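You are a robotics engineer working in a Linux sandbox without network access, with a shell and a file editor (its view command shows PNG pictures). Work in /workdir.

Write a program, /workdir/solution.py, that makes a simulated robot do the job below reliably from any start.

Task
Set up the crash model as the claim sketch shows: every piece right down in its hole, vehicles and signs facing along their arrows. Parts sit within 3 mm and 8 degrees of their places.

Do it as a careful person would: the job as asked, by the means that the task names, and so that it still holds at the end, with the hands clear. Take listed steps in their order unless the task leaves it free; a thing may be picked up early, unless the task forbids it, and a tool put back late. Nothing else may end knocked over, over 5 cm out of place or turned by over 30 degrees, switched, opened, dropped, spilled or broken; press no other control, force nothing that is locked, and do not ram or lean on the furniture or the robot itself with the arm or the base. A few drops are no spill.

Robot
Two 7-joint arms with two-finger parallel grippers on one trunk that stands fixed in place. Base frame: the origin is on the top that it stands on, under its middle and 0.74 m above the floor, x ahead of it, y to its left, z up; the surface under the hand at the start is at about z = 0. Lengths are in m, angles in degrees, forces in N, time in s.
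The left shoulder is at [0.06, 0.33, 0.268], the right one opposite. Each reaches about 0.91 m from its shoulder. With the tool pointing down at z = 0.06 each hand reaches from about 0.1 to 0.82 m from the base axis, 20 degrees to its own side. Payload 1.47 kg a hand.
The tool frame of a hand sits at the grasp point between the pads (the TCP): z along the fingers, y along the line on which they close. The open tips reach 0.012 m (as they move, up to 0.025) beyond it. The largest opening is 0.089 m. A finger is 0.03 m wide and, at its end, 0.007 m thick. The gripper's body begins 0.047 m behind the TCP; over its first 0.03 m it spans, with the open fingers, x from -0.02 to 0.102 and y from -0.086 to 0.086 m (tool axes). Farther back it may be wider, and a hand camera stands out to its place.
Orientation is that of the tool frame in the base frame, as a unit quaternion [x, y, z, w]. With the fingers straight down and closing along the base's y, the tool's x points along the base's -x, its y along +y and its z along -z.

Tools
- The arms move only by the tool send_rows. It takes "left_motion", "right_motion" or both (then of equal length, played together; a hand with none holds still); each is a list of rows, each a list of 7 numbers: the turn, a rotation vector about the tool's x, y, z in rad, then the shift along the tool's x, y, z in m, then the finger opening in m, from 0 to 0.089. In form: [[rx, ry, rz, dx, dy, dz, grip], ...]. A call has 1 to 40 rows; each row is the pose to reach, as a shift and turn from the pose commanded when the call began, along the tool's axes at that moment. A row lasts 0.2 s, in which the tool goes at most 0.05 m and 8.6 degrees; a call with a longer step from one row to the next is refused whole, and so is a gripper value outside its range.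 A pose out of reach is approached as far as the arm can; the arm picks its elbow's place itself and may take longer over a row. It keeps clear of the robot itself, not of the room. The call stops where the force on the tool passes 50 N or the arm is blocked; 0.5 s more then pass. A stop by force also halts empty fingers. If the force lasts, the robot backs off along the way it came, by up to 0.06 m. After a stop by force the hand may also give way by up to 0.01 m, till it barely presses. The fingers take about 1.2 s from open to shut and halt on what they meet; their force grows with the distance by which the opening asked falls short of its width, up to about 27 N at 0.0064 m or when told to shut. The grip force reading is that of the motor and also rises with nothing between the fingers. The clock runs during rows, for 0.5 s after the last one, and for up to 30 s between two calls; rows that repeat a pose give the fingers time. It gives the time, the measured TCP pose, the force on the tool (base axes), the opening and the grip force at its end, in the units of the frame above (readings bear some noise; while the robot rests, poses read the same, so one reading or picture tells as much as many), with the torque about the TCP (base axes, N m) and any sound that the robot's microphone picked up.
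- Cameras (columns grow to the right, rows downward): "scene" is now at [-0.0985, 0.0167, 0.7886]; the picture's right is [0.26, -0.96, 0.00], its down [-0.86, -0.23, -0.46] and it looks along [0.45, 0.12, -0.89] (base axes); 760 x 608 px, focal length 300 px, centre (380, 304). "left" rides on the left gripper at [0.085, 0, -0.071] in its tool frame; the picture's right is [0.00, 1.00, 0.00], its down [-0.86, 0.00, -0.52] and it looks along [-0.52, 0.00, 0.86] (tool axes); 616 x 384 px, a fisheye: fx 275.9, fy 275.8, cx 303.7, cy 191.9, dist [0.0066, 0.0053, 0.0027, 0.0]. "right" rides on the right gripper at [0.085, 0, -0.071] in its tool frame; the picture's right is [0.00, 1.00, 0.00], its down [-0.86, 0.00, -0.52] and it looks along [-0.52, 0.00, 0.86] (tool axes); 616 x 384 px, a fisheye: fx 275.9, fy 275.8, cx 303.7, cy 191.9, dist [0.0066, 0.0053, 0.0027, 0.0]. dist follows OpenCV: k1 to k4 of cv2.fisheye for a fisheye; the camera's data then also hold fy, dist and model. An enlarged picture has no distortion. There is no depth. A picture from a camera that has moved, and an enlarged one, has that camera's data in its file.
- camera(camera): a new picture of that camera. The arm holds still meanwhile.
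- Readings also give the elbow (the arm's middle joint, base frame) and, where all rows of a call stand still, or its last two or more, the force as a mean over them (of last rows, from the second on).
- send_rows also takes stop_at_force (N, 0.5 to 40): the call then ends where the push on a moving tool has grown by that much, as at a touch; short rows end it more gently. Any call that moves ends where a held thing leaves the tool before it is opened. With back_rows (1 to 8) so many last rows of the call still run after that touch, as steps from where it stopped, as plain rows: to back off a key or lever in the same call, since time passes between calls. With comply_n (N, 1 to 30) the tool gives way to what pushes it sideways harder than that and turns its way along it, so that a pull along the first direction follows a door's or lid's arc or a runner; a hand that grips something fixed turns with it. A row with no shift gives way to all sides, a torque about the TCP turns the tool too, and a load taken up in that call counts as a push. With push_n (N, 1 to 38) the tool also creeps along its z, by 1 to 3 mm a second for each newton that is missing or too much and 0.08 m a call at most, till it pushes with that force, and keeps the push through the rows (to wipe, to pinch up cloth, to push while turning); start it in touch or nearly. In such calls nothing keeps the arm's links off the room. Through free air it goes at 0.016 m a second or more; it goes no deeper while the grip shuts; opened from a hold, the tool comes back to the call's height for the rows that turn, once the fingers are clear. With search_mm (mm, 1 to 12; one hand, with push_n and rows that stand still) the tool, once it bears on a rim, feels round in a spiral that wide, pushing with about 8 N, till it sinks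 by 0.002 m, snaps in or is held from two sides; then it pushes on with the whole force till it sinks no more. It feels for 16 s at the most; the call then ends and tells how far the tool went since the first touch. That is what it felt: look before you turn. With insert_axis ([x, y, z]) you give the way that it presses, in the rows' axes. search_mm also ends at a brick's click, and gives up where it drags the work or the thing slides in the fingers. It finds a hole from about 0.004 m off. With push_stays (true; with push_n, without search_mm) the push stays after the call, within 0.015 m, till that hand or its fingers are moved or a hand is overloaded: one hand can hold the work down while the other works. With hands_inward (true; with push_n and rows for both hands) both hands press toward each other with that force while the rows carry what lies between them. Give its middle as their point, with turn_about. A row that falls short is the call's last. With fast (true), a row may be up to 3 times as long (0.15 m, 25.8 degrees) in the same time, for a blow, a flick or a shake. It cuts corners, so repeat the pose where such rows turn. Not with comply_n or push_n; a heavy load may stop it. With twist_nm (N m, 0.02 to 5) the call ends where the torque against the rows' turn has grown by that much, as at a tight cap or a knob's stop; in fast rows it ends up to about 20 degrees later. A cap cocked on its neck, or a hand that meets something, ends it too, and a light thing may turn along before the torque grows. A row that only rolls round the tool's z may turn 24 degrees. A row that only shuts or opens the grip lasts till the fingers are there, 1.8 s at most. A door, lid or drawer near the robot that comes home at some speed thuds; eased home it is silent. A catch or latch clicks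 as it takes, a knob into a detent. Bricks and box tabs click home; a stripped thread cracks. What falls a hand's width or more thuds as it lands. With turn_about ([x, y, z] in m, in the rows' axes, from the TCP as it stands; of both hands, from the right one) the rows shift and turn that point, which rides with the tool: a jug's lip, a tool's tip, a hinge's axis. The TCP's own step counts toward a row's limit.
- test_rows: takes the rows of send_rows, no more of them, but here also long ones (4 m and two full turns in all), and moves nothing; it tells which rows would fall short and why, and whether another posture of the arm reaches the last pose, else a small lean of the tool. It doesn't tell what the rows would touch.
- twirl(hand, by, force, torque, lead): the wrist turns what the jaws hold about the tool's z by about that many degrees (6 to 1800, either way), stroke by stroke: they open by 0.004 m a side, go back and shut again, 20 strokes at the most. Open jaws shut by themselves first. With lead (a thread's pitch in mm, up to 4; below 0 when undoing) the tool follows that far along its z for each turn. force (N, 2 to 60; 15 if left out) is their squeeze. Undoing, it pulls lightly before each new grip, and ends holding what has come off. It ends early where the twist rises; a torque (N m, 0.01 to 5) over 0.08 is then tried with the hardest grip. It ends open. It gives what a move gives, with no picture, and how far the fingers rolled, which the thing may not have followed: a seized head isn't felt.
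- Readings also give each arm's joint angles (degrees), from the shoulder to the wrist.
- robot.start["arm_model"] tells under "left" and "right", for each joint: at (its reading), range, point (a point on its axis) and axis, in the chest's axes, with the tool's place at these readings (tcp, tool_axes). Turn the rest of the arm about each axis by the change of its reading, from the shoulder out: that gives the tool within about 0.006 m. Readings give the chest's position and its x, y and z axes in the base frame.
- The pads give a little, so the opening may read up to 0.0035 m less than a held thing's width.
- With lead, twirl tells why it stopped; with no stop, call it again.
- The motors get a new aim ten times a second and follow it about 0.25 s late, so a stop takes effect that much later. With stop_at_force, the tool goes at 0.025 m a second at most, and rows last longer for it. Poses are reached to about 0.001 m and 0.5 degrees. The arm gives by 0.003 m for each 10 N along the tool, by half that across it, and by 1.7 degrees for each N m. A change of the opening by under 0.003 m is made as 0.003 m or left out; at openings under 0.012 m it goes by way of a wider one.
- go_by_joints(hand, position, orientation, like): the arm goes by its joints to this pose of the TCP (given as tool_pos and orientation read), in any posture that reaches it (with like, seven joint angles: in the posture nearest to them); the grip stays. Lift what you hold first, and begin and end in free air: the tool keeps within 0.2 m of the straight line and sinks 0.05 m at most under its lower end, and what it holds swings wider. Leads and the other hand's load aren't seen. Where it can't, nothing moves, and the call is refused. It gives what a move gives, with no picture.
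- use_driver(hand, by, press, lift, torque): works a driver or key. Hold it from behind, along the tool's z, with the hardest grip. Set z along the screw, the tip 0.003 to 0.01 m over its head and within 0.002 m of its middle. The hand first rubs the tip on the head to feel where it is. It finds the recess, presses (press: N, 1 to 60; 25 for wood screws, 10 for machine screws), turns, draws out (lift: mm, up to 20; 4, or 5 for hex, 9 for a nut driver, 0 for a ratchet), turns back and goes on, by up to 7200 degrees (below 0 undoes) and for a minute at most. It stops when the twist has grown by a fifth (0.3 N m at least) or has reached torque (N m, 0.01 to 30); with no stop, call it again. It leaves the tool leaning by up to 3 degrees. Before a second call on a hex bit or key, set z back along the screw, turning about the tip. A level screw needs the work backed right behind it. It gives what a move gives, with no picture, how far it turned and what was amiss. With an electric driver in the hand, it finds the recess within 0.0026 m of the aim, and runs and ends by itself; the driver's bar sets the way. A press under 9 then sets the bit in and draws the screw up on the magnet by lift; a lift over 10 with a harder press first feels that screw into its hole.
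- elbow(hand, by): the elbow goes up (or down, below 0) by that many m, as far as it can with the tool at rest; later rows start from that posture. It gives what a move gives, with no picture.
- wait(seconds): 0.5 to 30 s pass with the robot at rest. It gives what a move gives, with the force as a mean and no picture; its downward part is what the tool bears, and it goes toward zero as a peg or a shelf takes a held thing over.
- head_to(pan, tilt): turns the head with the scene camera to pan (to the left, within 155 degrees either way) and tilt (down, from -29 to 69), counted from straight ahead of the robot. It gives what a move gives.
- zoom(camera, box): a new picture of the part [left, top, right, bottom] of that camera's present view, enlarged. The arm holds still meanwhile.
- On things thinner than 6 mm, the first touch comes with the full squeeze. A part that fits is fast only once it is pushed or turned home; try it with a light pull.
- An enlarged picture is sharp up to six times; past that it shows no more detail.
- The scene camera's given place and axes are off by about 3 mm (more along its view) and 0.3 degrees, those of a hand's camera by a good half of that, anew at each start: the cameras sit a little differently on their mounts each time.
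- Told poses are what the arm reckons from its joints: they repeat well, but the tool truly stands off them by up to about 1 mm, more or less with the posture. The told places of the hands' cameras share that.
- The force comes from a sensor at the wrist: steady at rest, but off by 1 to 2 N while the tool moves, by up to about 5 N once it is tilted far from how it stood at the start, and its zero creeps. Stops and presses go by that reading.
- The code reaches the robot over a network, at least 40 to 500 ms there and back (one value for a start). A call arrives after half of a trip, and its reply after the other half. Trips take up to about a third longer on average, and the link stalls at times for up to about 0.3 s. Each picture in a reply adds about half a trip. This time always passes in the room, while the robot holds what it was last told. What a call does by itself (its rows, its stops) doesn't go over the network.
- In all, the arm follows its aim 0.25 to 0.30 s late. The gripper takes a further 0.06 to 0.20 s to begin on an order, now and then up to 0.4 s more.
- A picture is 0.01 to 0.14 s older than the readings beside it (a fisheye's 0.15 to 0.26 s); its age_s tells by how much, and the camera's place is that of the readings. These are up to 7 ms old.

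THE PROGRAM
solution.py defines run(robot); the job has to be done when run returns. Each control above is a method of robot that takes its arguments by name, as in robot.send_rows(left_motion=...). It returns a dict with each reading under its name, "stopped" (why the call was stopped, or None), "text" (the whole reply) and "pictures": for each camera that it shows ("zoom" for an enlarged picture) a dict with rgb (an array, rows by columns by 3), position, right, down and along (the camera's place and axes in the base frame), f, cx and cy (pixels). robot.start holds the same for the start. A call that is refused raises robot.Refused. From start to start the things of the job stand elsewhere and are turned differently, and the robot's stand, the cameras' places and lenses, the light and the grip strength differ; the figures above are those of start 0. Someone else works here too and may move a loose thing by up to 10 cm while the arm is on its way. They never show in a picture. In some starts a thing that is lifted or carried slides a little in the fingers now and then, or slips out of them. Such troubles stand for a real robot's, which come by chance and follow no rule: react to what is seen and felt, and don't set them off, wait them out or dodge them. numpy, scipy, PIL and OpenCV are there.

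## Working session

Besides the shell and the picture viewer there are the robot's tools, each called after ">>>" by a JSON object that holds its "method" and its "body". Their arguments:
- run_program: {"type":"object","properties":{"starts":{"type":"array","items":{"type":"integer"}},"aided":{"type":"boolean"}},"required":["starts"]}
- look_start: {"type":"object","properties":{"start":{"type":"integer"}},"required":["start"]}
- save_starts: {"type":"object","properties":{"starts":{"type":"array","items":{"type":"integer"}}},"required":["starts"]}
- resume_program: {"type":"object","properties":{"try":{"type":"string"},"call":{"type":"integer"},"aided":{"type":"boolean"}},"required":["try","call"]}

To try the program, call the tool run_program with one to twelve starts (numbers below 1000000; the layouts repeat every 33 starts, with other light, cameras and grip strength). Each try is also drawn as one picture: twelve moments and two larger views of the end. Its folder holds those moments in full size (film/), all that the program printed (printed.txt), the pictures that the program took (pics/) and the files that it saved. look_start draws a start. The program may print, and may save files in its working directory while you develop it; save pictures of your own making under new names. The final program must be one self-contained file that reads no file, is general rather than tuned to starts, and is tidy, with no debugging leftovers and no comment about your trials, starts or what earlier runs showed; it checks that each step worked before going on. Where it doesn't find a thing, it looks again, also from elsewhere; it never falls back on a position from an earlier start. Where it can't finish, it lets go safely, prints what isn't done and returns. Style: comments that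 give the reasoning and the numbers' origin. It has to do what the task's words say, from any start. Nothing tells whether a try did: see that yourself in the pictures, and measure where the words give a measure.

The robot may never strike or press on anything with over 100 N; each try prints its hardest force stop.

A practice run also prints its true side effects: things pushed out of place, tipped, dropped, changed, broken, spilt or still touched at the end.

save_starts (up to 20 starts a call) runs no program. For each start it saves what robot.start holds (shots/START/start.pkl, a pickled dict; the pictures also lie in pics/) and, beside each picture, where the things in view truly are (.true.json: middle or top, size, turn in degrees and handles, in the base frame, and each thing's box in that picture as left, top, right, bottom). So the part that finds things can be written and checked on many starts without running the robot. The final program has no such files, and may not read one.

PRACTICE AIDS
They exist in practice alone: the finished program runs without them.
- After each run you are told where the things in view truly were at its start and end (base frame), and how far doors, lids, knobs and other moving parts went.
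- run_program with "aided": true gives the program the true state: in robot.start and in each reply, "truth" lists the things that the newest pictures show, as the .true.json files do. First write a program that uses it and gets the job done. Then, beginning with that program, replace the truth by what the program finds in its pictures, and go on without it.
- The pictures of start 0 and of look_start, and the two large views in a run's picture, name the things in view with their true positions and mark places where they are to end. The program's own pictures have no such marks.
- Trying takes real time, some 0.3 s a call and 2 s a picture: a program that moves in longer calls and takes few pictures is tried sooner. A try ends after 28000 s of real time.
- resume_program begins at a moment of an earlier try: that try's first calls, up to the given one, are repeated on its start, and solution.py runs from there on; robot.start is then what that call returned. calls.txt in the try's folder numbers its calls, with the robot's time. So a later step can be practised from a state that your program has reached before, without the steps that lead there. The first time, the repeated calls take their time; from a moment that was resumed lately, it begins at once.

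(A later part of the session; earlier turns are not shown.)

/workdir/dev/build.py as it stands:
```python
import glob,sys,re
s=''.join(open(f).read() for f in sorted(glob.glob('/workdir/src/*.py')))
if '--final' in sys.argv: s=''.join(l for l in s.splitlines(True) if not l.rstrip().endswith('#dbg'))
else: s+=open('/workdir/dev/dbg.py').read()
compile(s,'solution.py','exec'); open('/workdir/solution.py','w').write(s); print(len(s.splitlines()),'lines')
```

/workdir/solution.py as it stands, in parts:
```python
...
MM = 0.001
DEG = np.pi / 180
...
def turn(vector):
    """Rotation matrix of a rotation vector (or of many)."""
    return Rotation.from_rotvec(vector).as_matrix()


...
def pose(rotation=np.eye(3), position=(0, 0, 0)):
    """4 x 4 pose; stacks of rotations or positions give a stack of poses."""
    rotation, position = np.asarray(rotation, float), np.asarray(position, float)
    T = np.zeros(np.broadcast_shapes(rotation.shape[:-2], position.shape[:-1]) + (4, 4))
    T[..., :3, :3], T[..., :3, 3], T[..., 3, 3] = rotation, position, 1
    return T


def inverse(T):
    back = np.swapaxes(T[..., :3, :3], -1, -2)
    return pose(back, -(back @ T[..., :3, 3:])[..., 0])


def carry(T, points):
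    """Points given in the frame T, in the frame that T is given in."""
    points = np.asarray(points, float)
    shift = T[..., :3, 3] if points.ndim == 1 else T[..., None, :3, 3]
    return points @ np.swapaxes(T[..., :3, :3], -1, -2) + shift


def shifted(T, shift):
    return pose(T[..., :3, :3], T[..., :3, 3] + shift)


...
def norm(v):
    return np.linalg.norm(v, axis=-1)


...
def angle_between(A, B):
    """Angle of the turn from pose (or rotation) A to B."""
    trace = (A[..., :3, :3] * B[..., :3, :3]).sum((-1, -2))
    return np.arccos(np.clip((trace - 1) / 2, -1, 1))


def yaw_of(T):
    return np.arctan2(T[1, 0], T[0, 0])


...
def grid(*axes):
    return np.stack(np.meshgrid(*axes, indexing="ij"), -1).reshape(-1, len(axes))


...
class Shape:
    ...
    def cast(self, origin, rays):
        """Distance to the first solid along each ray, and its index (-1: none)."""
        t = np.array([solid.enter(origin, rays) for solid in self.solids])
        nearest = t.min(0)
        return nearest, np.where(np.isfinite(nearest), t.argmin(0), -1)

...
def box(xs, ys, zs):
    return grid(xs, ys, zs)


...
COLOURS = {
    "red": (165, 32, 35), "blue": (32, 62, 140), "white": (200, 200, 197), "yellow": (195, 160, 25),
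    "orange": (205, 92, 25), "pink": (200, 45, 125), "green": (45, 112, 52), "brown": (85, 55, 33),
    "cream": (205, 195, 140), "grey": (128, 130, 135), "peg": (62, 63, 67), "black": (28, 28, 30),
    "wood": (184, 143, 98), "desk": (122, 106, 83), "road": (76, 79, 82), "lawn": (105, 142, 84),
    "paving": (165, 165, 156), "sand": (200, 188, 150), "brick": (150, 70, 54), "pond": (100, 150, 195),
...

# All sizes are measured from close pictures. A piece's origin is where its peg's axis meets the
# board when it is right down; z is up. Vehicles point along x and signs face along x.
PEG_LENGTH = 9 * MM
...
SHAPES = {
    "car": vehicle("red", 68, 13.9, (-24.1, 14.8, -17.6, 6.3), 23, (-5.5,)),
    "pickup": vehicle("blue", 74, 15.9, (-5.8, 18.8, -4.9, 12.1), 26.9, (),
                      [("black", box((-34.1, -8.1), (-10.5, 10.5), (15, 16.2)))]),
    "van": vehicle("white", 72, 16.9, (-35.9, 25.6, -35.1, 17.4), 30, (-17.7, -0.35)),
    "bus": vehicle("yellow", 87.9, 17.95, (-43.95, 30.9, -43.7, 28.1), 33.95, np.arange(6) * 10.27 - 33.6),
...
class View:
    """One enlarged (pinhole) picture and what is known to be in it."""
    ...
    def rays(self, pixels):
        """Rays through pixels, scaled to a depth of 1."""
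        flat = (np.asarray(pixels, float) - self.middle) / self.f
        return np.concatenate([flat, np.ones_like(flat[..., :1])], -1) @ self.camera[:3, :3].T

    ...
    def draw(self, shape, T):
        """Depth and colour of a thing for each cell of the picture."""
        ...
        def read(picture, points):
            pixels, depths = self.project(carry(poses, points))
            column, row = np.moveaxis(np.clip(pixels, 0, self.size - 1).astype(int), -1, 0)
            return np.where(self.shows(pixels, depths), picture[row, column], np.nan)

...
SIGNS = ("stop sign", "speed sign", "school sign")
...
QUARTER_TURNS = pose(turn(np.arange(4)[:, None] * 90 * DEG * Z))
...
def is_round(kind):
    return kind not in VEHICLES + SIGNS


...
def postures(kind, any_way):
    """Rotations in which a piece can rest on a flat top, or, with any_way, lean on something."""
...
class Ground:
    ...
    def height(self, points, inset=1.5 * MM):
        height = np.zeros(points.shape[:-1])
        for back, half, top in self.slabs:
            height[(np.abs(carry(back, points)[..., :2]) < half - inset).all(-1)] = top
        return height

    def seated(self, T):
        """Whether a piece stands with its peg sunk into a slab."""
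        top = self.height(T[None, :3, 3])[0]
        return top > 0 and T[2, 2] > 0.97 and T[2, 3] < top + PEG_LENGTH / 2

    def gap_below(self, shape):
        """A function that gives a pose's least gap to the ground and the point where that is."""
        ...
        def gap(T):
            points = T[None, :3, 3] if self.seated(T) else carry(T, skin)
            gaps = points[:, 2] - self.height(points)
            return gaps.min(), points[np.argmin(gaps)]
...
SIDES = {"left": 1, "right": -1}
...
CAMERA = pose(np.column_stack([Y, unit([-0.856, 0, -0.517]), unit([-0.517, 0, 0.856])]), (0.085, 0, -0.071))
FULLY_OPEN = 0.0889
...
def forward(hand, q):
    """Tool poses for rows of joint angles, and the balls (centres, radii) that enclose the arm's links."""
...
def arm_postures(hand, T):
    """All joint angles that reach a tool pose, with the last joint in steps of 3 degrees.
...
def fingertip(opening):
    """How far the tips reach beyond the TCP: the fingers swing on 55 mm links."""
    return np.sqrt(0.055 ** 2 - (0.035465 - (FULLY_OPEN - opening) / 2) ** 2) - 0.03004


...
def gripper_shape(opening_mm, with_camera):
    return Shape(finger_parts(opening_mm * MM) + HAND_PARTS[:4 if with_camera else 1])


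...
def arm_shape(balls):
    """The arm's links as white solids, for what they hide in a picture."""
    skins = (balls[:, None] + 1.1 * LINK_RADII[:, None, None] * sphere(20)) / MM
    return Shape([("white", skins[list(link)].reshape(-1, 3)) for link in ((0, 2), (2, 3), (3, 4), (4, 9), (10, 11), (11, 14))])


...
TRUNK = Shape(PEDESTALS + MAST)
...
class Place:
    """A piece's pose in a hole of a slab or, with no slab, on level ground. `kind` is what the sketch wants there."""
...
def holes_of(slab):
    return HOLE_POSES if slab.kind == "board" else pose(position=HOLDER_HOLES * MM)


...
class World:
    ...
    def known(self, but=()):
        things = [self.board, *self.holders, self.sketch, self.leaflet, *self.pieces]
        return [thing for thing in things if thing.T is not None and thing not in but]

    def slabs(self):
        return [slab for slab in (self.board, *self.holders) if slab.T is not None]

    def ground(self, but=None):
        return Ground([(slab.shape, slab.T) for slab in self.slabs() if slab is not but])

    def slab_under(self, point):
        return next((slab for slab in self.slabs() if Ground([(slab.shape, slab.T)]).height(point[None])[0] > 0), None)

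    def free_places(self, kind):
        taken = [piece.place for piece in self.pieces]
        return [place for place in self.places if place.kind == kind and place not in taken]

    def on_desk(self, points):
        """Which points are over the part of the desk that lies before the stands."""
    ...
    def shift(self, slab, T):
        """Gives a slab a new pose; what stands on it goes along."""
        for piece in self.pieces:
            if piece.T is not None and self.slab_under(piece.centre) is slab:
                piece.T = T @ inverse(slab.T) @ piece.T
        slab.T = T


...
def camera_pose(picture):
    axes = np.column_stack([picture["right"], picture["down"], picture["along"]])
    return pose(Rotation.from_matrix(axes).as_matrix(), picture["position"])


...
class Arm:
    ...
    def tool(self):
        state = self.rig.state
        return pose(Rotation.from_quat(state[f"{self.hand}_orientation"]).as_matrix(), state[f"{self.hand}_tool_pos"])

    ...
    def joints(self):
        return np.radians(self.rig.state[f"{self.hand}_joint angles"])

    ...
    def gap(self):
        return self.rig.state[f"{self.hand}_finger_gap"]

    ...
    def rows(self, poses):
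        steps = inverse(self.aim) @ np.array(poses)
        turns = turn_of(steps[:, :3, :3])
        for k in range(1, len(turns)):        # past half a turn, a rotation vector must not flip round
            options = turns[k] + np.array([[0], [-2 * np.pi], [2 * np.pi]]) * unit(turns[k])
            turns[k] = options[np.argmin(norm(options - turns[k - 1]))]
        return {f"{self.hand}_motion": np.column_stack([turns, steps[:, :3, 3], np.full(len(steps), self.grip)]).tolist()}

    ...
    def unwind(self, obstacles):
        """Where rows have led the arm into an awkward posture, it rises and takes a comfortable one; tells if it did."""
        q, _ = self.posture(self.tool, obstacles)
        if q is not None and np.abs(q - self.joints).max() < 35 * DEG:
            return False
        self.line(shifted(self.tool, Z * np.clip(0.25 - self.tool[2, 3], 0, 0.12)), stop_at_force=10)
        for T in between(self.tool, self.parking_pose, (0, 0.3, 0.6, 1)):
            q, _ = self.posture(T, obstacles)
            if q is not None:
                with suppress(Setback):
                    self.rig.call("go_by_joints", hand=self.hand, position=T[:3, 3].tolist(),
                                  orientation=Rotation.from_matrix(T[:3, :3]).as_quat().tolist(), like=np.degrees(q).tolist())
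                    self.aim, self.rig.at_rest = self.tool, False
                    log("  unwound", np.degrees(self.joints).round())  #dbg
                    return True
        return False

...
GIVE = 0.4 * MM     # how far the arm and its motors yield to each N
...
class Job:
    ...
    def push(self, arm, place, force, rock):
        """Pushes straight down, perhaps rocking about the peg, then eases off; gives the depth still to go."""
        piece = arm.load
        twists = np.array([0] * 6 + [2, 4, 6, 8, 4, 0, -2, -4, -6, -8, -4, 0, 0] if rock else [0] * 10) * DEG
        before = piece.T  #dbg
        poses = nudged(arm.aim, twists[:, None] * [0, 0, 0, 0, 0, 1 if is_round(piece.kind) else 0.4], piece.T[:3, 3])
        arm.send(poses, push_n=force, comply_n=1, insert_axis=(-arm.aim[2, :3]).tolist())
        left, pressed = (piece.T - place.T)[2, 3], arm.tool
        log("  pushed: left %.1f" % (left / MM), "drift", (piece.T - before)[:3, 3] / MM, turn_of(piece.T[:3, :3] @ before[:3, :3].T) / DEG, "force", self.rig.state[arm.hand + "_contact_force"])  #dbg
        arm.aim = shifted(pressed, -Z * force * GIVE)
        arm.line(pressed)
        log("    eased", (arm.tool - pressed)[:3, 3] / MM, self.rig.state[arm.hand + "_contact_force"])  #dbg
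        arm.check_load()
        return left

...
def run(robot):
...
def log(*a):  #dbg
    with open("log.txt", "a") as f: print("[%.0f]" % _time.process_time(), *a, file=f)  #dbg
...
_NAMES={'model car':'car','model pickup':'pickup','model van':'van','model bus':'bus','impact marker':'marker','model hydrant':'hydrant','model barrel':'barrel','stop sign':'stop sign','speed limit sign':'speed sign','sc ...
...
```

>>> {"method": "run_program", "body": {"starts": [1,13,22,19,6,27], "aided": true}}

```text
start 1: the program crashed; ended at 87 s after 45 calls; force stops 0; side effects: none; picture: runs/015_start1/film.png
truly, at the start (base frame, m): model pickup middle [0.14, 0.063, 0.018], turned -26.0 degrees; model car middle [0.183, 0.424, 0.016], turned -158.0 degrees; model bus middle [0.364, 0.624, 0.022], turned -136.0 degrees; model van middle [0.091, -0.089, 0.019], turned 14.0 degrees; model barrel middle [0.16, 0.245, 0.016], turned 91.0 degrees; model barrel middle [0.409, -0.336, 0.016], turned 112.0 degrees; model hydrant middle [0.491, 0.482, 0.018], turned -95.0 degrees; impact marker middle [0.322, -0.194, 0.04], turned -88.0 degrees; stop sign middle [0.38, -0.135, 0.046], turned -88.0 degrees; stop sign middle [0.375, 0.377, 0.046], turned -90.0 degrees; speed limit sign middle [0.375, 0.487, 0.046], turned -90.0 degrees; school sign middle [0.288, -0.311, 0.039], turned -71.0 degrees; model street lamp middle [0.442, -0.188, 0.05], turned -88.0 degrees; model tree middle [0.174, -0.16, 0.035], turned -73.0 degrees; model tree middle [0.468, 0.393, 0.035], turned 110.0 degrees; model piece holder middle [0.347, -0.188, 0.009], turned -88.0 degrees
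truly, at the end (base frame, m): model pickup middle [0.14, 0.063, 0.018], turned -26.0 degrees; model car middle [0.183, 0.424, 0.016], turned -158.0 degrees; model bus middle [0.364, 0.624, 0.022], turned -136.0 degrees; model van middle [0.091, -0.089, 0.019], turned 14.0 degrees; model barrel middle [0.16, 0.245, 0.016], turned 91.0 degrees; model barrel middle [0.409, -0.336, 0.016], turned 112.0 degrees; model hydrant middle [0.491, 0.482, 0.018], turned -95.0 degrees; impact marker middle [0.322, -0.194, 0.04], turned -88.0 degrees; stop sign middle [0.38, -0.135, 0.046], turned -88.0 degrees; stop sign middle [0.375, 0.377, 0.046], turned -90.0 degrees; speed limit sign middle [0.375, 0.487, 0.046], turned -90.0 degrees; school sign middle [0.288, -0.311, 0.039], turned -71.0 degrees; model street lamp middle [0.442, -0.188, 0.05], turned -88.0 degrees; model tree middle [0.174, -0.16, 0.035], turned -73.0 degrees; model tree middle [0.468, 0.393, 0.035], turned 110.0 degrees; model piece holder middle [0.34, 0.435, 0.009], turned -90.0 degrees
Traceback (most recent call last):
  File "solution.py", line 2473, in run
    job.work()
    ~~~~~~~~^^
  File "solution.py", line 2232, in work
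    self.survey.take_stock()
    ~~~~~~~~~~~~~~~~~~~~~~^^
  File "solution.py", line 1890, in take_stock
    self.complete()
    ~~~~~~~~~~~~~^^
  File "solution.py", line 2212, in complete
    self.confirm(piece, attempt)
    ~~~~~~~~~~~~^^^^^^^^^^^^^^^^
  File "solution.py", line 2180, in confirm
    if not self.examine(other, view) and other is piece:
           ~~~~~~~~~~~~^^^^^^^^^^^^^
  File "solution.py", line 2092, in examine
    for place in self.world.free_places(piece.kind) * piece.measured:
                 ~~~~~~~~~~~~~~~~~~~~~~~~~~~~~~~~~~~^~~~~~~~~~~~~~~~
TypeError: can't multiply sequence by non-int of type 'numpy.bool'

start 13: the program crashed; ended at 96 s after 45 calls; force stops 0; side effects: none; picture: runs/015_start13/film.png
truly, at the start (base frame, m): model pickup middle [0.367, -0.316, 0.014], turned 68.0 degrees; model car middle [0.142, 0.487, 0.014], turned -82.0 degrees; model bus middle [0.333, 0.603, 0.022], turned -66.0 degrees; model van middle [0.13, -0.215, 0.019], turned 86.0 degrees; model barrel middle [0.469, 0.499, 0.016], turned -167.0 degrees; model barrel middle [0.093, -0.139, 0.016], turned 60.0 degrees; model hydrant middle [0.118, 0.151, 0.018], turned 17.0 degrees; impact marker middle [0.324, -0.184, 0.04], turned -92.0 degrees; stop sign middle [0.387, -0.13, 0.046], turned -92.0 degrees; stop sign middle [0.349, 0.41, 0.046], turned -81.0 degrees; speed limit sign middle [0.331, 0.518, 0.046], turned -81.0 degrees; school sign middle [0.51, -0.354, 0.039], turned 89.0 degrees; model street lamp middle [0.444, -0.187, 0.05], turned -92.0 degrees; model tree middle [0.488, -0.293, 0.035], turned -32.0 degrees; model tree middle [0.434, 0.492, 0.035], turned -68.0 degrees; model piece holder middle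 [0.35, -0.18, 0.009], turned -92.0 degrees
truly, at the end (base frame, m): model pickup middle [0.367, -0.316, 0.014], turned 68.0 degrees; model car middle [0.142, 0.487, 0.014], turned -82.0 degrees; model bus middle [0.333, 0.603, 0.022], turned -66.0 degrees; model van middle [0.13, -0.215, 0.019], turned 86.0 degrees; model barrel middle [0.469, 0.499, 0.016], turned -167.0 degrees; model barrel middle [0.093, -0.139, 0.016], turned 60.0 degrees; model hydrant middle [0.118, 0.151, 0.018], turned 17.0 degrees; impact marker middle [0.324, -0.184, 0.04], turned -92.0 degrees; stop sign middle [0.387, -0.13, 0.046], turned -92.0 degrees; stop sign middle [0.349, 0.41, 0.046], turned -81.0 degrees; speed limit sign middle [0.331, 0.518, 0.046], turned -81.0 degrees; school sign middle [0.51, -0.354, 0.039], turned 89.0 degrees; model street lamp middle [0.444, -0.187, 0.05], turned -92.0 degrees; model tree middle [0.488, -0.293, 0.035], turned -32.0 degrees; model tree middle [0.434, 0.492, 0.035], turned -68.0 degrees; model piece holder middle [0.305, 0.461, 0.009], turned -81.0 degrees
Traceback (most recent call last):
  File "solution.py", line 2473, in run
    job.work()
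    ~~~~~~~~^^
  File "solution.py", line 2232, in work
    self.survey.take_stock()
    ~~~~~~~~~~~~~~~~~~~~~~^^
  File "solution.py", line 1890, in take_stock
    self.complete()
    ~~~~~~~~~~~~~^^
  File "solution.py", line 2212, in complete
    self.confirm(piece, attempt)
    ~~~~~~~~~~~~^^^^^^^^^^^^^^^^
  File "solution.py", line 2180, in confirm
    if not self.examine(other, view) and other is piece:
           ~~~~~~~~~~~~^^^^^^^^^^^^^
  File "solution.py", line 2092, in examine
    for place in self.world.free_places(piece.kind) * piece.measured:
                 ~~~~~~~~~~~~~~~~~~~~~~~~~~~~~~~~~~~^~~~~~~~~~~~~~~~
TypeError: can't multiply sequence by non-int of type 'numpy.bool'

start 22: the program crashed; ended at 83 s after 40 calls; force stops 0; side effects: none; picture: runs/015_start22/film.png
truly, at the start (base frame, m): model pickup middle [0.114, -0.199, 0.018], turned -46.0 degrees; model car middle [0.119, -0.056, 0.016], turned 102.0 degrees; model bus middle [0.318, 0.394, 0.022], turned 123.0 degrees; model van middle [0.286, -0.578, 0.019], turned 65.0 degrees; model barrel middle [0.153, 0.151, 0.016], turned -39.0 degrees; model barrel middle [0.359, -0.29, 0.016], turned -8.0 degrees; model hydrant middle [0.145, 0.081, 0.018], turned 178.0 degrees; impact marker middle [0.315, -0.4, 0.04], turned -90.0 degrees; stop sign middle [0.375, -0.343, 0.046], turned -90.0 degrees; stop sign middle [0.375, 0.177, 0.046], turned -90.0 degrees; speed limit sign middle [0.375, 0.287, 0.046], turned -90.0 degrees; school sign middle [0.4, -0.521, 0.039], turned 178.0 degrees; model street lamp middle [0.435, -0.398, 0.05], turned -90.0 degrees; model tree middle [0.113, -0.481, 0.035], turned -81.0 degrees; model tree middle [0.397, 0.374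, 0.035], turned 13.0 degrees; crossroads board middle [0.35, -0.08, 0.01], turned -90.0 degrees
truly, at the end (base frame, m): model pickup middle [0.114, -0.199, 0.018], turned -46.0 degrees; model car middle [0.119, -0.056, 0.016], turned 102.0 degrees; model bus middle [0.318, 0.394, 0.022], turned 123.0 degrees; model van middle [0.286, -0.578, 0.019], turned 65.0 degrees; model barrel middle [0.153, 0.151, 0.016], turned -39.0 degrees; model barrel middle [0.359, -0.29, 0.016], turned -8.0 degrees; model hydrant middle [0.145, 0.081, 0.018], turned 178.0 degrees; impact marker middle [0.315, -0.4, 0.04], turned -90.0 degrees; stop sign middle [0.375, -0.343, 0.046], turned -90.0 degrees; stop sign middle [0.375, 0.177, 0.046], turned -90.0 degrees; speed limit sign middle [0.375, 0.287, 0.046], turned -90.0 degrees; school sign middle [0.4, -0.521, 0.039], turned 178.0 degrees; model street lamp middle [0.435, -0.398, 0.05], turned -90.0 degrees; model tree middle [0.113, -0.481, 0.035], turned -81.0 degrees; model tree middle [0.397, 0.374, 0.035], turned 13.0 degrees; model piece holder middle [0.34, 0.235, 0.009], turned -90.0 degrees
Traceback (most recent call last):
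  File "solution.py", line 2473, in run
    job.work()
    ~~~~~~~~^^
  File "solution.py", line 2232, in work
    self.survey.take_stock()
    ~~~~~~~~~~~~~~~~~~~~~~^^
  File "solution.py", line 1890, in take_stock
    self.complete()
    ~~~~~~~~~~~~~^^
  File "solution.py", line 2212, in complete
    self.confirm(piece, attempt)
    ~~~~~~~~~~~~^^^^^^^^^^^^^^^^
  File "solution.py", line 2180, in confirm
    if not self.examine(other, view) and other is piece:
           ~~~~~~~~~~~~^^^^^^^^^^^^^
  File "solution.py", line 2092, in examine
    for place in self.world.free_places(piece.kind) * piece.measured:
                 ~~~~~~~~~~~~~~~~~~~~~~~~~~~~~~~~~~~^~~~~~~~~~~~~~~~
TypeError: can't multiply sequence by non-int of type 'numpy.bool'

start 19: the program crashed; ended at 94 s after 54 calls; force stops 0; side effects: none; picture: runs/015_start19/film.png
truly, at the start (base frame, m): model pickup middle [0.167, -0.035, 0.018], turned 116.0 degrees; model car middle [0.104, 0.123, 0.016], turned 0.0 degrees; model bus middle [0.176, 0.359, 0.022], turned 102.0 degrees; model van middle [0.221, -0.329, 0.014], turned -179.0 degrees; model barrel middle [0.38, 0.334, 0.016], turned -91.0 degrees; model barrel middle [0.234, -0.094, 0.016], turned -32.0 degrees; model hydrant middle [0.204, 0.565, 0.018], turned 6.0 degrees; impact marker middle [0.315, -0.2, 0.04], turned -90.0 degrees; stop sign middle [0.375, -0.143, 0.046], turned -90.0 degrees; stop sign middle [0.375, 0.377, 0.046], turned -90.0 degrees; speed limit sign middle [0.375, 0.487, 0.046], turned -90.0 degrees; school sign middle [0.353, -0.348, 0.039], turned 140.0 degrees; model street lamp middle [0.435, -0.198, 0.05], turned -90.0 degrees; model tree middle [0.282, -0.384, 0.035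], turned -65.0 degrees; model tree middle [0.447, 0.568, 0.035], turned 149.0 degrees; leaflet middle [0.609, 0.378, 0.133], turned -92.0 degrees
truly, at the end (base frame, m): model pickup middle [0.167, -0.035, 0.018], turned 116.0 degrees; model car middle [0.104, 0.123, 0.016], turned 0.0 degrees; model bus middle [0.176, 0.359, 0.022], turned 102.0 degrees; model van middle [0.221, -0.329, 0.014], turned -179.0 degrees; model barrel middle [0.38, 0.334, 0.016], turned -91.0 degrees; model barrel middle [0.234, -0.094, 0.016], turned -32.0 degrees; model hydrant middle [0.204, 0.565, 0.018], turned 6.0 degrees; impact marker middle [0.315, -0.2, 0.04], turned -90.0 degrees; stop sign middle [0.375, -0.143, 0.046], turned -90.0 degrees; stop sign middle [0.375, 0.377, 0.046], turned -90.0 degrees; speed limit sign middle [0.375, 0.487, 0.046], turned -90.0 degrees; school sign middle [0.353, -0.348, 0.039], turned 140.0 degrees; model street lamp middle [0.435, -0.198, 0.05], turned -90.0 degrees; model tree middle [0.282, -0.384, 0.035], turned -65.0 degrees; model tree middle [0.447, 0.568, 0.035], turned 149.0 degrees; model piece holder middle [0.34, 0.435, 0.009], turned -90.0 degrees
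Traceback (most recent call last):
  File "solution.py", line 2473, in run
    job.work()
    ~~~~~~~~^^
  File "solution.py", line 2232, in work
    self.survey.take_stock()
    ~~~~~~~~~~~~~~~~~~~~~~^^
  File "solution.py", line 1890, in take_stock
    self.complete()
    ~~~~~~~~~~~~~^^
  File "solution.py", line 2212, in complete
    self.confirm(piece, attempt)
    ~~~~~~~~~~~~^^^^^^^^^^^^^^^^
  File "solution.py", line 2180, in confirm
    if not self.examine(other, view) and other is piece:
           ~~~~~~~~~~~~^^^^^^^^^^^^^
  File "solution.py", line 2092, in examine
    for place in self.world.free_places(piece.kind) * piece.measured:
                 ~~~~~~~~~~~~~~~~~~~~~~~~~~~~~~~~~~~^~~~~~~~~~~~~~~~
TypeError: can't multiply sequence by non-int of type 'numpy.bool'

start 6: the program crashed; ended at 93 s after 45 calls; force stops 0; side effects: none; picture: runs/015_start6/film.png
truly, at the start (base frame, m): model pickup middle [0.059, -0.197, 0.018], turned 167.0 degrees; model car middle [0.392, 0.575, 0.016], turned 151.0 degrees; model bus middle [0.116, 0.524, 0.022], turned -1.0 degrees; model van middle [0.498, -0.119, 0.014], turned -60.0 degrees; model barrel middle [0.166, 0.401, 0.016], turned -115.0 degrees; model barrel middle [0.399, -0.316, 0.016], turned 127.0 degrees; model hydrant middle [0.488, 0.493, 0.018], turned -177.0 degrees; impact marker middle [0.315, -0.2, 0.04], turned -90.0 degrees; stop sign middle [0.375, -0.143, 0.046], turned -90.0 degrees; stop sign middle [0.359, 0.356, 0.046], turned -90.0 degrees; speed limit sign middle [0.36, 0.466, 0.046], turned -90.0 degrees; school sign middle [0.325, -0.341, 0.039], turned 143.0 degrees; model street lamp middle [0.435, -0.198, 0.05], turned -90.0 degrees; model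 tree middle [0.085, -0.087, 0.035], turned 48.0 degrees; model tree middle [0.215, 0.55, 0.035], turned 139.0 degrees; claim sketch middle [0.624, -0.105, 0.133], turned -90.0 degrees
truly, at the end (base frame, m): model pickup middle [0.059, -0.197, 0.018], turned 167.0 degrees; model car middle [0.392, 0.575, 0.016], turned 151.0 degrees; model bus middle [0.116, 0.524, 0.022], turned -1.0 degrees; model van middle [0.498, -0.119, 0.014], turned -60.0 degrees; model barrel middle [0.166, 0.401, 0.016], turned -115.0 degrees; model barrel middle [0.399, -0.316, 0.016], turned 127.0 degrees; model hydrant middle [0.488, 0.493, 0.018], turned -177.0 degrees; impact marker middle [0.315, -0.2, 0.04], turned -90.0 degrees; stop sign middle [0.375, -0.143, 0.046], turned -90.0 degrees; stop sign middle [0.359, 0.356, 0.046], turned -90.0 degrees; speed limit sign middle [0.36, 0.466, 0.046], turned -90.0 degrees; school sign middle [0.325, -0.341, 0.039], turned 143.0 degrees; model street lamp middle [0.435, -0.198, 0.05], turned -90.0 degrees; model tree middle [0.085, -0.087, 0.035], turned 48.0 degrees; model tree middle [0.215, 0.55, 0.035], turned 139.0 degrees; model piece holder middle [0.325, 0.415, 0.009], turned -90.0 degrees
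Traceback (most recent call last):
  File "solution.py", line 2473, in run
    job.work()
    ~~~~~~~~^^
  File "solution.py", line 2232, in work
    self.survey.take_stock()
    ~~~~~~~~~~~~~~~~~~~~~~^^
  File "solution.py", line 1890, in take_stock
    self.complete()
    ~~~~~~~~~~~~~^^
  File "solution.py", line 2212, in complete
    self.confirm(piece, attempt)
    ~~~~~~~~~~~~^^^^^^^^^^^^^^^^
  File "solution.py", line 2180, in confirm
    if not self.examine(other, view) and other is piece:
           ~~~~~~~~~~~~^^^^^^^^^^^^^
  File "solution.py", line 2092, in examine
    for place in self.world.free_places(piece.kind) * piece.measured:
                 ~~~~~~~~~~~~~~~~~~~~~~~~~~~~~~~~~~~^~~~~~~~~~~~~~~~
TypeError: can't multiply sequence by non-int of type 'numpy.bool'

start 27: the program crashed; ended at 134 s after 88 calls; force stops 0; side effects: none; picture: runs/015_start27/film.png
truly, at the start (base frame, m): model pickup middle [0.25, -0.461, 0.018], turned 150.0 degrees; model car middle [0.213, 0.432, 0.014], turned -147.0 degrees; model bus middle [0.111, 0.176, 0.022], turned 114.0 degrees; model van middle [0.183, -0.323, 0.014], turned -65.0 degrees; model barrel middle [0.458, 0.459, 0.016], turned -74.0 degrees; model barrel middle [0.485, -0.209, 0.016], turned 126.0 degrees; model hydrant middle [0.182, 0.352, 0.008], turned 95.0 degrees; impact marker middle [0.311, -0.301, 0.04], turned -89.0 degrees; stop sign middle [0.37, -0.243, 0.046], turned -89.0 degrees; stop sign middle [0.38, 0.267, 0.046], turned -86.0 degrees; speed limit sign middle [0.372, 0.377, 0.046], turned -86.0 degrees; school sign middle [0.492, -0.406, 0.039], turned 118.0 degrees; model street lamp middle [0.43, -0.297, 0.05], turned -89.0 degrees;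 model tree middle [0.446, -0.549, 0.013], turned -4.0 degrees; model tree middle [0.452, 0.237, 0.035], turned 54.0 degrees; crossroads board middle [0.35, 0.02, 0.01], turned -90.0 degrees
truly, at the end (base frame, m): model pickup middle [0.25, -0.461, 0.018], turned 150.0 degrees; model car middle [0.213, 0.432, 0.014], turned -147.0 degrees; model bus middle [0.111, 0.176, 0.022], turned 114.0 degrees; model van middle [0.183, -0.323, 0.014], turned -65.0 degrees; model barrel middle [0.458, 0.459, 0.016], turned -74.0 degrees; model barrel middle [0.485, -0.209, 0.016], turned 126.0 degrees; model hydrant middle [0.182, 0.352, 0.008], turned 95.0 degrees; impact marker middle [0.311, -0.301, 0.04], turned -89.0 degrees; stop sign middle [0.37, -0.243, 0.046], turned -89.0 degrees; stop sign middle [0.38, 0.267, 0.046], turned -86.0 degrees; speed limit sign middle [0.372, 0.377, 0.046], turned -86.0 degrees; school sign middle [0.492, -0.406, 0.039], turned 118.0 degrees; model street lamp middle [0.43, -0.297, 0.05], turned -89.0 degrees; model tree middle [0.446, -0.549, 0.013], turned -4.0 degrees; model tree middle [0.452, 0.237, 0.035], turned 54.0 degrees; model piece holder middle [0.341, 0.322, 0.009], turned -86.0 degrees
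Traceback (most recent call last):
  File "solution.py", line 2473, in run
    job.work()
    ~~~~~~~~^^
  File "solution.py", line 2232, in work
    self.survey.take_stock()
    ~~~~~~~~~~~~~~~~~~~~~~^^
  File "solution.py", line 1890, in take_stock
    self.complete()
    ~~~~~~~~~~~~~^^
  File "solution.py", line 2212, in complete
    self.confirm(piece, attempt)
    ~~~~~~~~~~~~^^^^^^^^^^^^^^^^
  File "solution.py", line 2180, in confirm
    if not self.examine(other, view) and other is piece:
           ~~~~~~~~~~~~^^^^^^^^^^^^^
  File "solution.py", line 2092, in examine
    for place in self.world.free_places(piece.kind) * piece.measured:
                 ~~~~~~~~~~~~~~~~~~~~~~~~~~~~~~~~~~~^~~~~~~~~~~~~~~~
TypeError: can't multiply sequence by non-int of type 'numpy.bool'
```

```bash
cd /workdir; python - <<'EOF'
p='src/i_survey.py'; s=open(p).read()
s=s.replace('''        for place in self.world.free_places(piece.kind) * piece.measured:
            off = inverse(place.T) @ piece.T
            if norm(off[:3, 3]) < 5 * MM and off[2, 2] > 0.98 and (is_round(piece.kind) or off[0, 0] > 0.98):
''','''        for place in self.world.free_places(piece.kind):
            off = inverse(place.T) @ piece.T
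            if piece.measured and norm(off[:3, 3]) < 5 * MM and off[2, 2] > 0.98 and (is_round(piece.kind) or off[0, 0] > 0.98):
''')
open(p,'w').write(s)
EOF
cat > dev/mock.py <<'EOF'
"""Kinematic stand-in for the robot: mock.py WORLD_RUN [fault rate] [seed]. Logs to v/mock/log.txt"""
import sys,os,glob,pickle,time,shutil
run_name=sys.argv[1]; RATE=float(sys.argv[2]) if len(sys.argv)>2 else 0; SEED=int(sys.argv[3]) if len(sys.argv)>3 else 0
d='/workdir/runs/mock_%s_%d'%(run_name,SEED); shutil.rmtree(d,ignore_errors=True); os.makedirs(d); os.chdir(d)
exec(compile(open('/workdir/solution.py').read(),'/workdir/solution.py','exec'))
rnd=np.random.default_rng(SEED)
W=pickle.load(open('/workdir/runs/%s/world.pkl'%run_name,'rb'))
START=pickle.load(open('/workdir/shots/0/start.pkl','rb'))
TW=World()
for t,(k,T) in zip([TW.board,*TW.holders,TW.sketch,TW.leaflet,*TW.pieces],W['things']): t.T=T
def read_sketch(view,T,board): return [Place(board,T,k) for h,T,k in W['places']]
PAL=np.array(list(COLOURS.values()),float)
def drop(p):
    g=TW.ground()
    for slab in TW.slabs():
        for H in slab.T@holes_of(slab):
            off=inverse(H)@p.T
            if norm(off[:2,3])<2.5*MM and -3*MM<off[2,3]<7*MM and off[2,2]>0.98:
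                p.T=H@QUARTER_TURNS[int(np.round(yaw_of(off)/(np.pi/2)))%4]; return
    Rs=postures(p.kind,False); R=p.T[:3,:3]
    if is_round(p.kind): R=R@turn(Z*np.arctan2(-R[2,1],-R[2,0])) if abs(R[2,2])<0.99 else R
    best=Rs[np.argmax(Rs[:,2]@R[2])]; R=R@Rotation.align_vectors([R[2]],[best[2]])[0].as_matrix()
    c=p.centre; p.T=pose(R,c-R@p.shape.centre); p.T[2,3]+=0.1
    p.T=shifted(p.T,-Z*g.gap_below(p.shape)(p.T)[0])
def scatter(p,r):
    for _ in range(200):
        old=p.T; p.T=shifted(old,np.append(rnd.normal(0,r,2),0)); drop(p)
        if TW.on_desk(carry(p.T,p.shape.corners)).all() and np.ptp(TW.ground().height(carry(p.T,p.shape.corners),-3*MM))==0 and all(norm(o.centre-p.centre)>o.shape.radius+p.shape.radius for o in TW.pieces if o is not p): return
        p.T=old; r*=1.02
for p in TW.pieces: drop(p)
class Mock:
    class Refused(Exception): pass
    def __init__(s):
        s.t=0; s.pan=15; s.q={h:np.radians(START[h+'_joint angles']) for h in SIDES}; s.T={h:forward(h,s.q[h])[0] for h in SIDES}
        s.gap={h:FULLY_OPEN for h in SIDES}; s.load={h:None for h in SIDES}
        s.start=s.reply(); s.start['pictures']=START['pictures']; s.lens=dict(START['pictures'])
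    def reply(s,stopped=None):
        r=dict(time_s=s.t,stopped=stopped,text='',pictures={})
        for h in SIDES: r.update({h+'_tool_pos':s.T[h][:3,3].round(4),h+'_orientation':Rotation.from_matrix(s.T[h][:3,:3]).as_quat().round(3),h+'_joint angles':np.degrees(s.q[h]),h+'_finger_gap':s.gap[h],h+'_contact_force':[0,0,0]})
        inv={v:k for k,v in _NAMES.items()}
        r['truth']=[dict(name=inv[p.kind],centre=p.centre,yaw=yaw_of(p.T)/DEG+90*(p.kind in SIGNS),tilt=np.degrees(np.arccos(min(1,p.T[2,2])))) for p in TW.pieces]
        return r
    def ik(s,h,T,q):
        Q=arm_postures(h,T)
        if not len(Q): return None
        c=((Q-q)**2).sum(1)+0.15*(Q[:,2]**2+0.2*Q[:,4]**2); k=np.argmin(c); return Q[k]
    def poses(s,kw):
        h='left' if 'left_motion' in kw else 'right'; rows=np.array(kw[h+'_motion']); assert 1<=len(rows)<=40 and np.isfinite(rows).all()
        return h,s.T[h]@pose(turn(rows[:,:3]),rows[:,3:6]),rows[:,6]
    def test_rows(s,**kw):
        h,P,_=s.poses(kw); bad=any(s.ik(h,T,s.q[h]) is None for T in P) or rnd.random()<RATE/2
        return dict(stopped=None,text='would fall short' if bad else 'every row is in reach',pictures={})
    def put(s,h,T):
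        s.T[h]=T
        if s.load[h]: s.load[h][0].T=T@s.load[h][1]
    def send_rows(s,**kw):
        h,P,G=s.poses(kw); prev=s.T[h]
        for T in P:
            if norm((T-prev)[:3,3])>0.0501 or angle_between(T,prev)>8.61*DEG: raise s.Refused('step too long')
            prev=T
        s.t+=0.7+0.2*len(P); stopped=None
        if 'push_n' in kw:
            p=s.load[h][0]; slab=TW.slab_under(p.T[:3,3]); H=min(slab.T@holes_of(slab),key=lambda H:norm((H-p.T)[:3,3])); off=(H-p.T)[:3,3]
            s.put(h,shifted(s.T[h],off if norm(off[:2])<1.5*MM else Z*(off[2]+PEG_LENGTH)))
            r=s.reply(); s.T[h]=shifted(s.T[h],-Z*kw['push_n']*GIVE); return r
        for T,g in zip(P,G):
            q=s.ik(h,T,s.q[h])
            if q is None: stopped='blocked'; break
            s.q[h]=q; s.put(h,T)
            if s.load[h] and len(P)>5 and 'stop_at_force' not in kw and rnd.random()<RATE/len(P):
                p=s.load[h][0]
                if rnd.random()<0.5:
                    log('FAULT drop',p.kind); s.load[h]=None; p.T=pose(Rotation.random(random_state=rnd).as_matrix(),p.T[:3,3]); scatter(p,0.03); stopped='left the tool'; s.gap[h]=0; break
                d=rnd.uniform(-1,1,3)*(5*MM,5*MM,10*DEG); log('FAULT slide',p.kind,d[:2]/MM,d[2]/DEG); s.load[h]=(p,pose(turn(Y*d[2]),(d[0],0,d[1]))@s.load[h][1])
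            if s.load[h] and g>s.gap[h]+MM: p=s.load[h][0]; s.load[h]=None; drop(p)
            if not s.load[h]:
                pad=grid(np.arange(-14,15,1.),(0,),fingertip(0.02)/MM-np.arange(1,36,1.))*MM
                for p in TW.pieces:
                    if g<s.gap[h] and norm(p.centre-T[:3,3])<0.08:
                        L=inverse(p.T)@T; e=[s.gap[h]/2-p.shape.cast(carry(L,pad+k*Y*s.gap[h]/2),-k*L[:3,1])[0].min() for k in (1,-1)]
                        if np.isfinite(e).all() and sum(e)>g and sum(e)<s.gap[h]-1e-4: s.load[h]=(p,shifted(inverse(L),-Y*(e[0]-e[1])/2)); g=sum(e); break
                s.gap[h]=g
        if not s.load[h] and len(P)>8 and rnd.random()<RATE/3:
            p=min(TW.pieces,key=lambda p:norm(p.centre-s.T[h][:3,3]))
            if rnd.random()<0.25:
                slab=rnd.choice(TW.slabs()); TW.shift(slab,shifted(slab.T,X*rnd.uniform(-0.04,0.04))); log('FAULT moved',slab.kind)
            elif not TW.ground().seated(p.T): scatter(p,0.04); log('FAULT moved',p.kind)
        return s.reply(stopped)
    def wait(s,seconds): s.t+=seconds; return s.reply()
    def go_by_joints(s,hand,position,orientation,like): s.q[hand]=np.radians(like); s.put(hand,pose(Rotation.from_quat(orientation).as_matrix(),position)); return s.reply()
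    def head_to(s,pan,tilt):
        L=dict(s.lens['scene']); R=turn(Z*(pan-s.pan)*DEG); s.pan=pan
        for k in ('right','down','along'): L[k]=R@L[k]
        s.lens['scene']=L; return s.reply()
    def camera(s,camera): return dict(pictures={camera:s.lens[camera]},stopped=None)
    def zoom(s,camera,box):
        L=s.lens[camera]; C=camera_pose(L) if camera=='scene' else s.T[camera]@CAMERA
        m=(np.array(box[:2])+box[2:])/2; size=(760,608) if camera=='scene' else (616,616); f=L['f']*size[0]/(box[2]-box[0]); o=(m-(L['cx'],L['cy']))/L['f']
        if camera=='scene': c=np.array(size)/2-o*f
        else: C=C@pose(turn(np.array([-o[1],o[0],0]))); c=np.array(size)/2
        pic=dict(rgb=np.zeros((size[1],size[0],3),np.uint8),position=C[:3,3],right=C[:3,0],down=C[:3,1],along=C[:3,2],f=f,cx=c[0],cy=c[1])
        v=View(pic,C,np.ones(3)); v.CELL=1
        depth=np.full(size[::-1],9.,np.float32); rgb=np.zeros((size[1],size[0],3))+COLOURS['desk']
        items=[(TRUNK,pose())]+[(t.shape,t.T) for t in TW.known()]+[(gripper_shape(round(s.gap[h]/MM),h!=camera),s.T[h]) for h in SIDES]
        items+=[(arm_shape(forward(h,s.q[h])[1]),pose()) for h in SIDES if h!=camera]
        for sh,T in items:
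            dd,col=v.draw(sh,T); k=dd<depth; depth[k]=dd[k]; rgb[k]=PAL[col[k]]*0.9
            if any(sh is SHAPES[n] for n in SIGNS):
                ij=np.argwhere(k); P=carry(inverse(T),v.origin+v.rays(ij[:,::-1])*dd[k][:,None])
                ink=(P[:,0]>2.5*MM)&(np.abs(P[:,1])<6*MM)&(np.abs(P[:,2]-0.052)<3*MM)&(np.sin(P[:,1]*2000)>0); rgb[tuple(ij[ink].T)]=200 if sh is SHAPES['stop sign'] else 30
        pic['rgb']=np.clip(cv2.GaussianBlur(rgb,(0,0),0.7)+rnd.normal(0,1.5,rgb.shape),0,255).astype(np.uint8)
        return dict(pictures={'zoom':pic},stopped=None)
t0=time.time(); m=Mock(); run(m)
ok=sum(any(k==p.kind and norm((TW.board.T@T-p.T)[:3,3])<MM and (is_round(k) or angle_between(TW.board.T@T,p.T)<0.1) for h,T,k in W['places']) for p in TW.pieces)
print('truly placed',ok,'robot s',round(m.t),'real s',round(time.time()-t0))
EOF
python dev/build.py; (timeout 550 python dev/mock.py 012_start1 0 0 2>&1 | tail -12) & (timeout 550 python dev/mock.py 012_start22 0.3 1 2>&1 | tail -12); wait
```

```text
2507 lines
The model is set up.
truly placed 15 robot s 487 real s 196
The model is set up.
truly placed 15 robot s 665 real s 236
```

```bash
cd /workdir; grep -v "picture\|truth\|refit\|trued\|rival\|posture off\|eased\|  found\|read " runs/mock_012_start22_1/log.txt | grep -A4 "FAULT\|SETBACK\|no way\|REVIEW" | cut -c1-140 | head -120
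```

```text
[6] FAULT moved bus
[6]   test of 14 + 0 would fall short
[7] pads right [-0.07 -0.03  0.03] shares 0.93 0.98 [351.31 -79.89  20.  ]
[8]   still there? board 0.96 [ 0.01 -0.05  0.  ]
[8]   still there? holder 0.89 [-0.13 -0.04 -0.01]
--
[104] FAULT moved van
[104]   examined van as van 0.00 [ 285.7 -578.    19.5] moved 0.1 up 0.94 gap 0.0 plain
[104] SETBACK the van is not where it was
[105]   still there? board 0.95 [-0.02  0.04 -0.02]
[105]   still there? holder 0.89 [-0.14  0.16  0.  ]
[105]   still there? holder 0.92 [-0.28  0.72  0.09]
[105]   still there? sketch 0.93 [ 1.92 -1.15  0.45]
--
[122] FAULT drop bus
[122]   stopped: send_rows left the tool
[122]   missed by 193.3 mm 107.0 deg [-11. -19.   2. 160. -29.  53. 126.]
[122] SETBACK the bus slipped out
[123]   still there? board 0.95 [ 0.02  0.09 -0.01]
[123]   still there? holder 0.89 [-0.13  0.16  0.  ]
[123]   still there? holder 0.92 [-0.04  0.27  0.04]
[123]   still there? sketch 0.93 [ 1.93 -1.14  0.46]
--
[136] FAULT slide bus [-3.27  2.46] 0.2308021779465319
[136]   in hand: share 0.92 moved [ 0.19  0.03 -3.74] [-0.02  0.28 -0.02]
[136]   put bus up -0.00 left w43 tip [-7.  2. 12.] lean 50/50 cost 1.5 -> flat [1. 0. 0.]
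[137]   in hand: share 0.92 moved [-0.03  0.01 -0.36] [ 0.09 -0.   -0.02]
[137]   examined bus as bus 0.96 [ 140.1 -139.9   44.2] moved 2.9 up 0.01 gap 0.0 plain
--
[159] FAULT drop barrel
[159]   stopped: send_rows left the tool
[159]   missed by 198.7 mm 10.2 deg [ 68.   8.  -3. 129.  26.  51.  57.]
[159] SETBACK the barrel slipped out
[159]   test of 23 + 0 would fall short
[160]   still there? board 0.93 [0.09 0.06 0.01]
[160]   still there? holder 0.87 [-0.28  0.12 -0.03]
[160]   still there? holder 0.94 [0.01 0.13 0.02]
--
[172] FAULT drop barrel
[172]   stopped: send_rows left the tool
[172]   missed by 121.2 mm 14.7 deg [ -9. -42.  61. 137.  45.  78. -15.]
[172] SETBACK the barrel slipped out
[173]   still there? board 0.94 [ 0.1   0.03 -0.01]
[173]   still there? holder 0.89 [-0.29  0.1  -0.05]
[173]   still there? holder 0.94 [0.01 0.13 0.02]
[173]   still there? sketch 0.93 [ 1.92 -1.14  0.46]
--
[195] FAULT slide stop sign [ 0.11 -1.19] -9.868635178066613
[195] FAULT drop stop sign
[195]   stopped: send_rows left the tool
[195]   missed by 157.9 mm 79.4 deg [  6.  -6.  16. 136.   4.  50.   9.]
[195] SETBACK the stop sign slipped out
[195]   still there? board 0.94 [-0.03  0.01  0.01]
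[195]   still there? holder 0.89 [-0.05  0.03  0.01]
[195]   still there? holder 0.96 [-0.02 -0.09  0.06]
[195]   still there? sketch 0.93 [ 1.92 -1.14  0.46]
--
[211] FAULT drop stop sign
[211]   stopped: send_rows left the tool
[211]   missed by 60.3 mm 55.3 deg [ 68.  15. -23. 112.   5.  55.  78.]
[211] SETBACK the stop sign slipped out
[211]   still there? board 0.94 [ 0.04  0.01 -0.  ]
[211]   still there? holder 0.90 [-0.09  0.23 -0.01]
[211]   still there? holder 0.96 [-0.02 -0.1   0.06]
[211]   still there? sketch 0.93 [ 1.92 -1.14  0.46]
--
[251] REVIEW t=661
[252]   still there? board 0.94 [ 0.07  0.   -0.03]
[252]   still there? holder 0.91 [ 0.09 -0.06  0.04]
[252]   still there? holder 0.97 [0.04 0.3  0.06]
[252]   still there? sketch 0.93 [ 1.91 -1.11  0.46]
```

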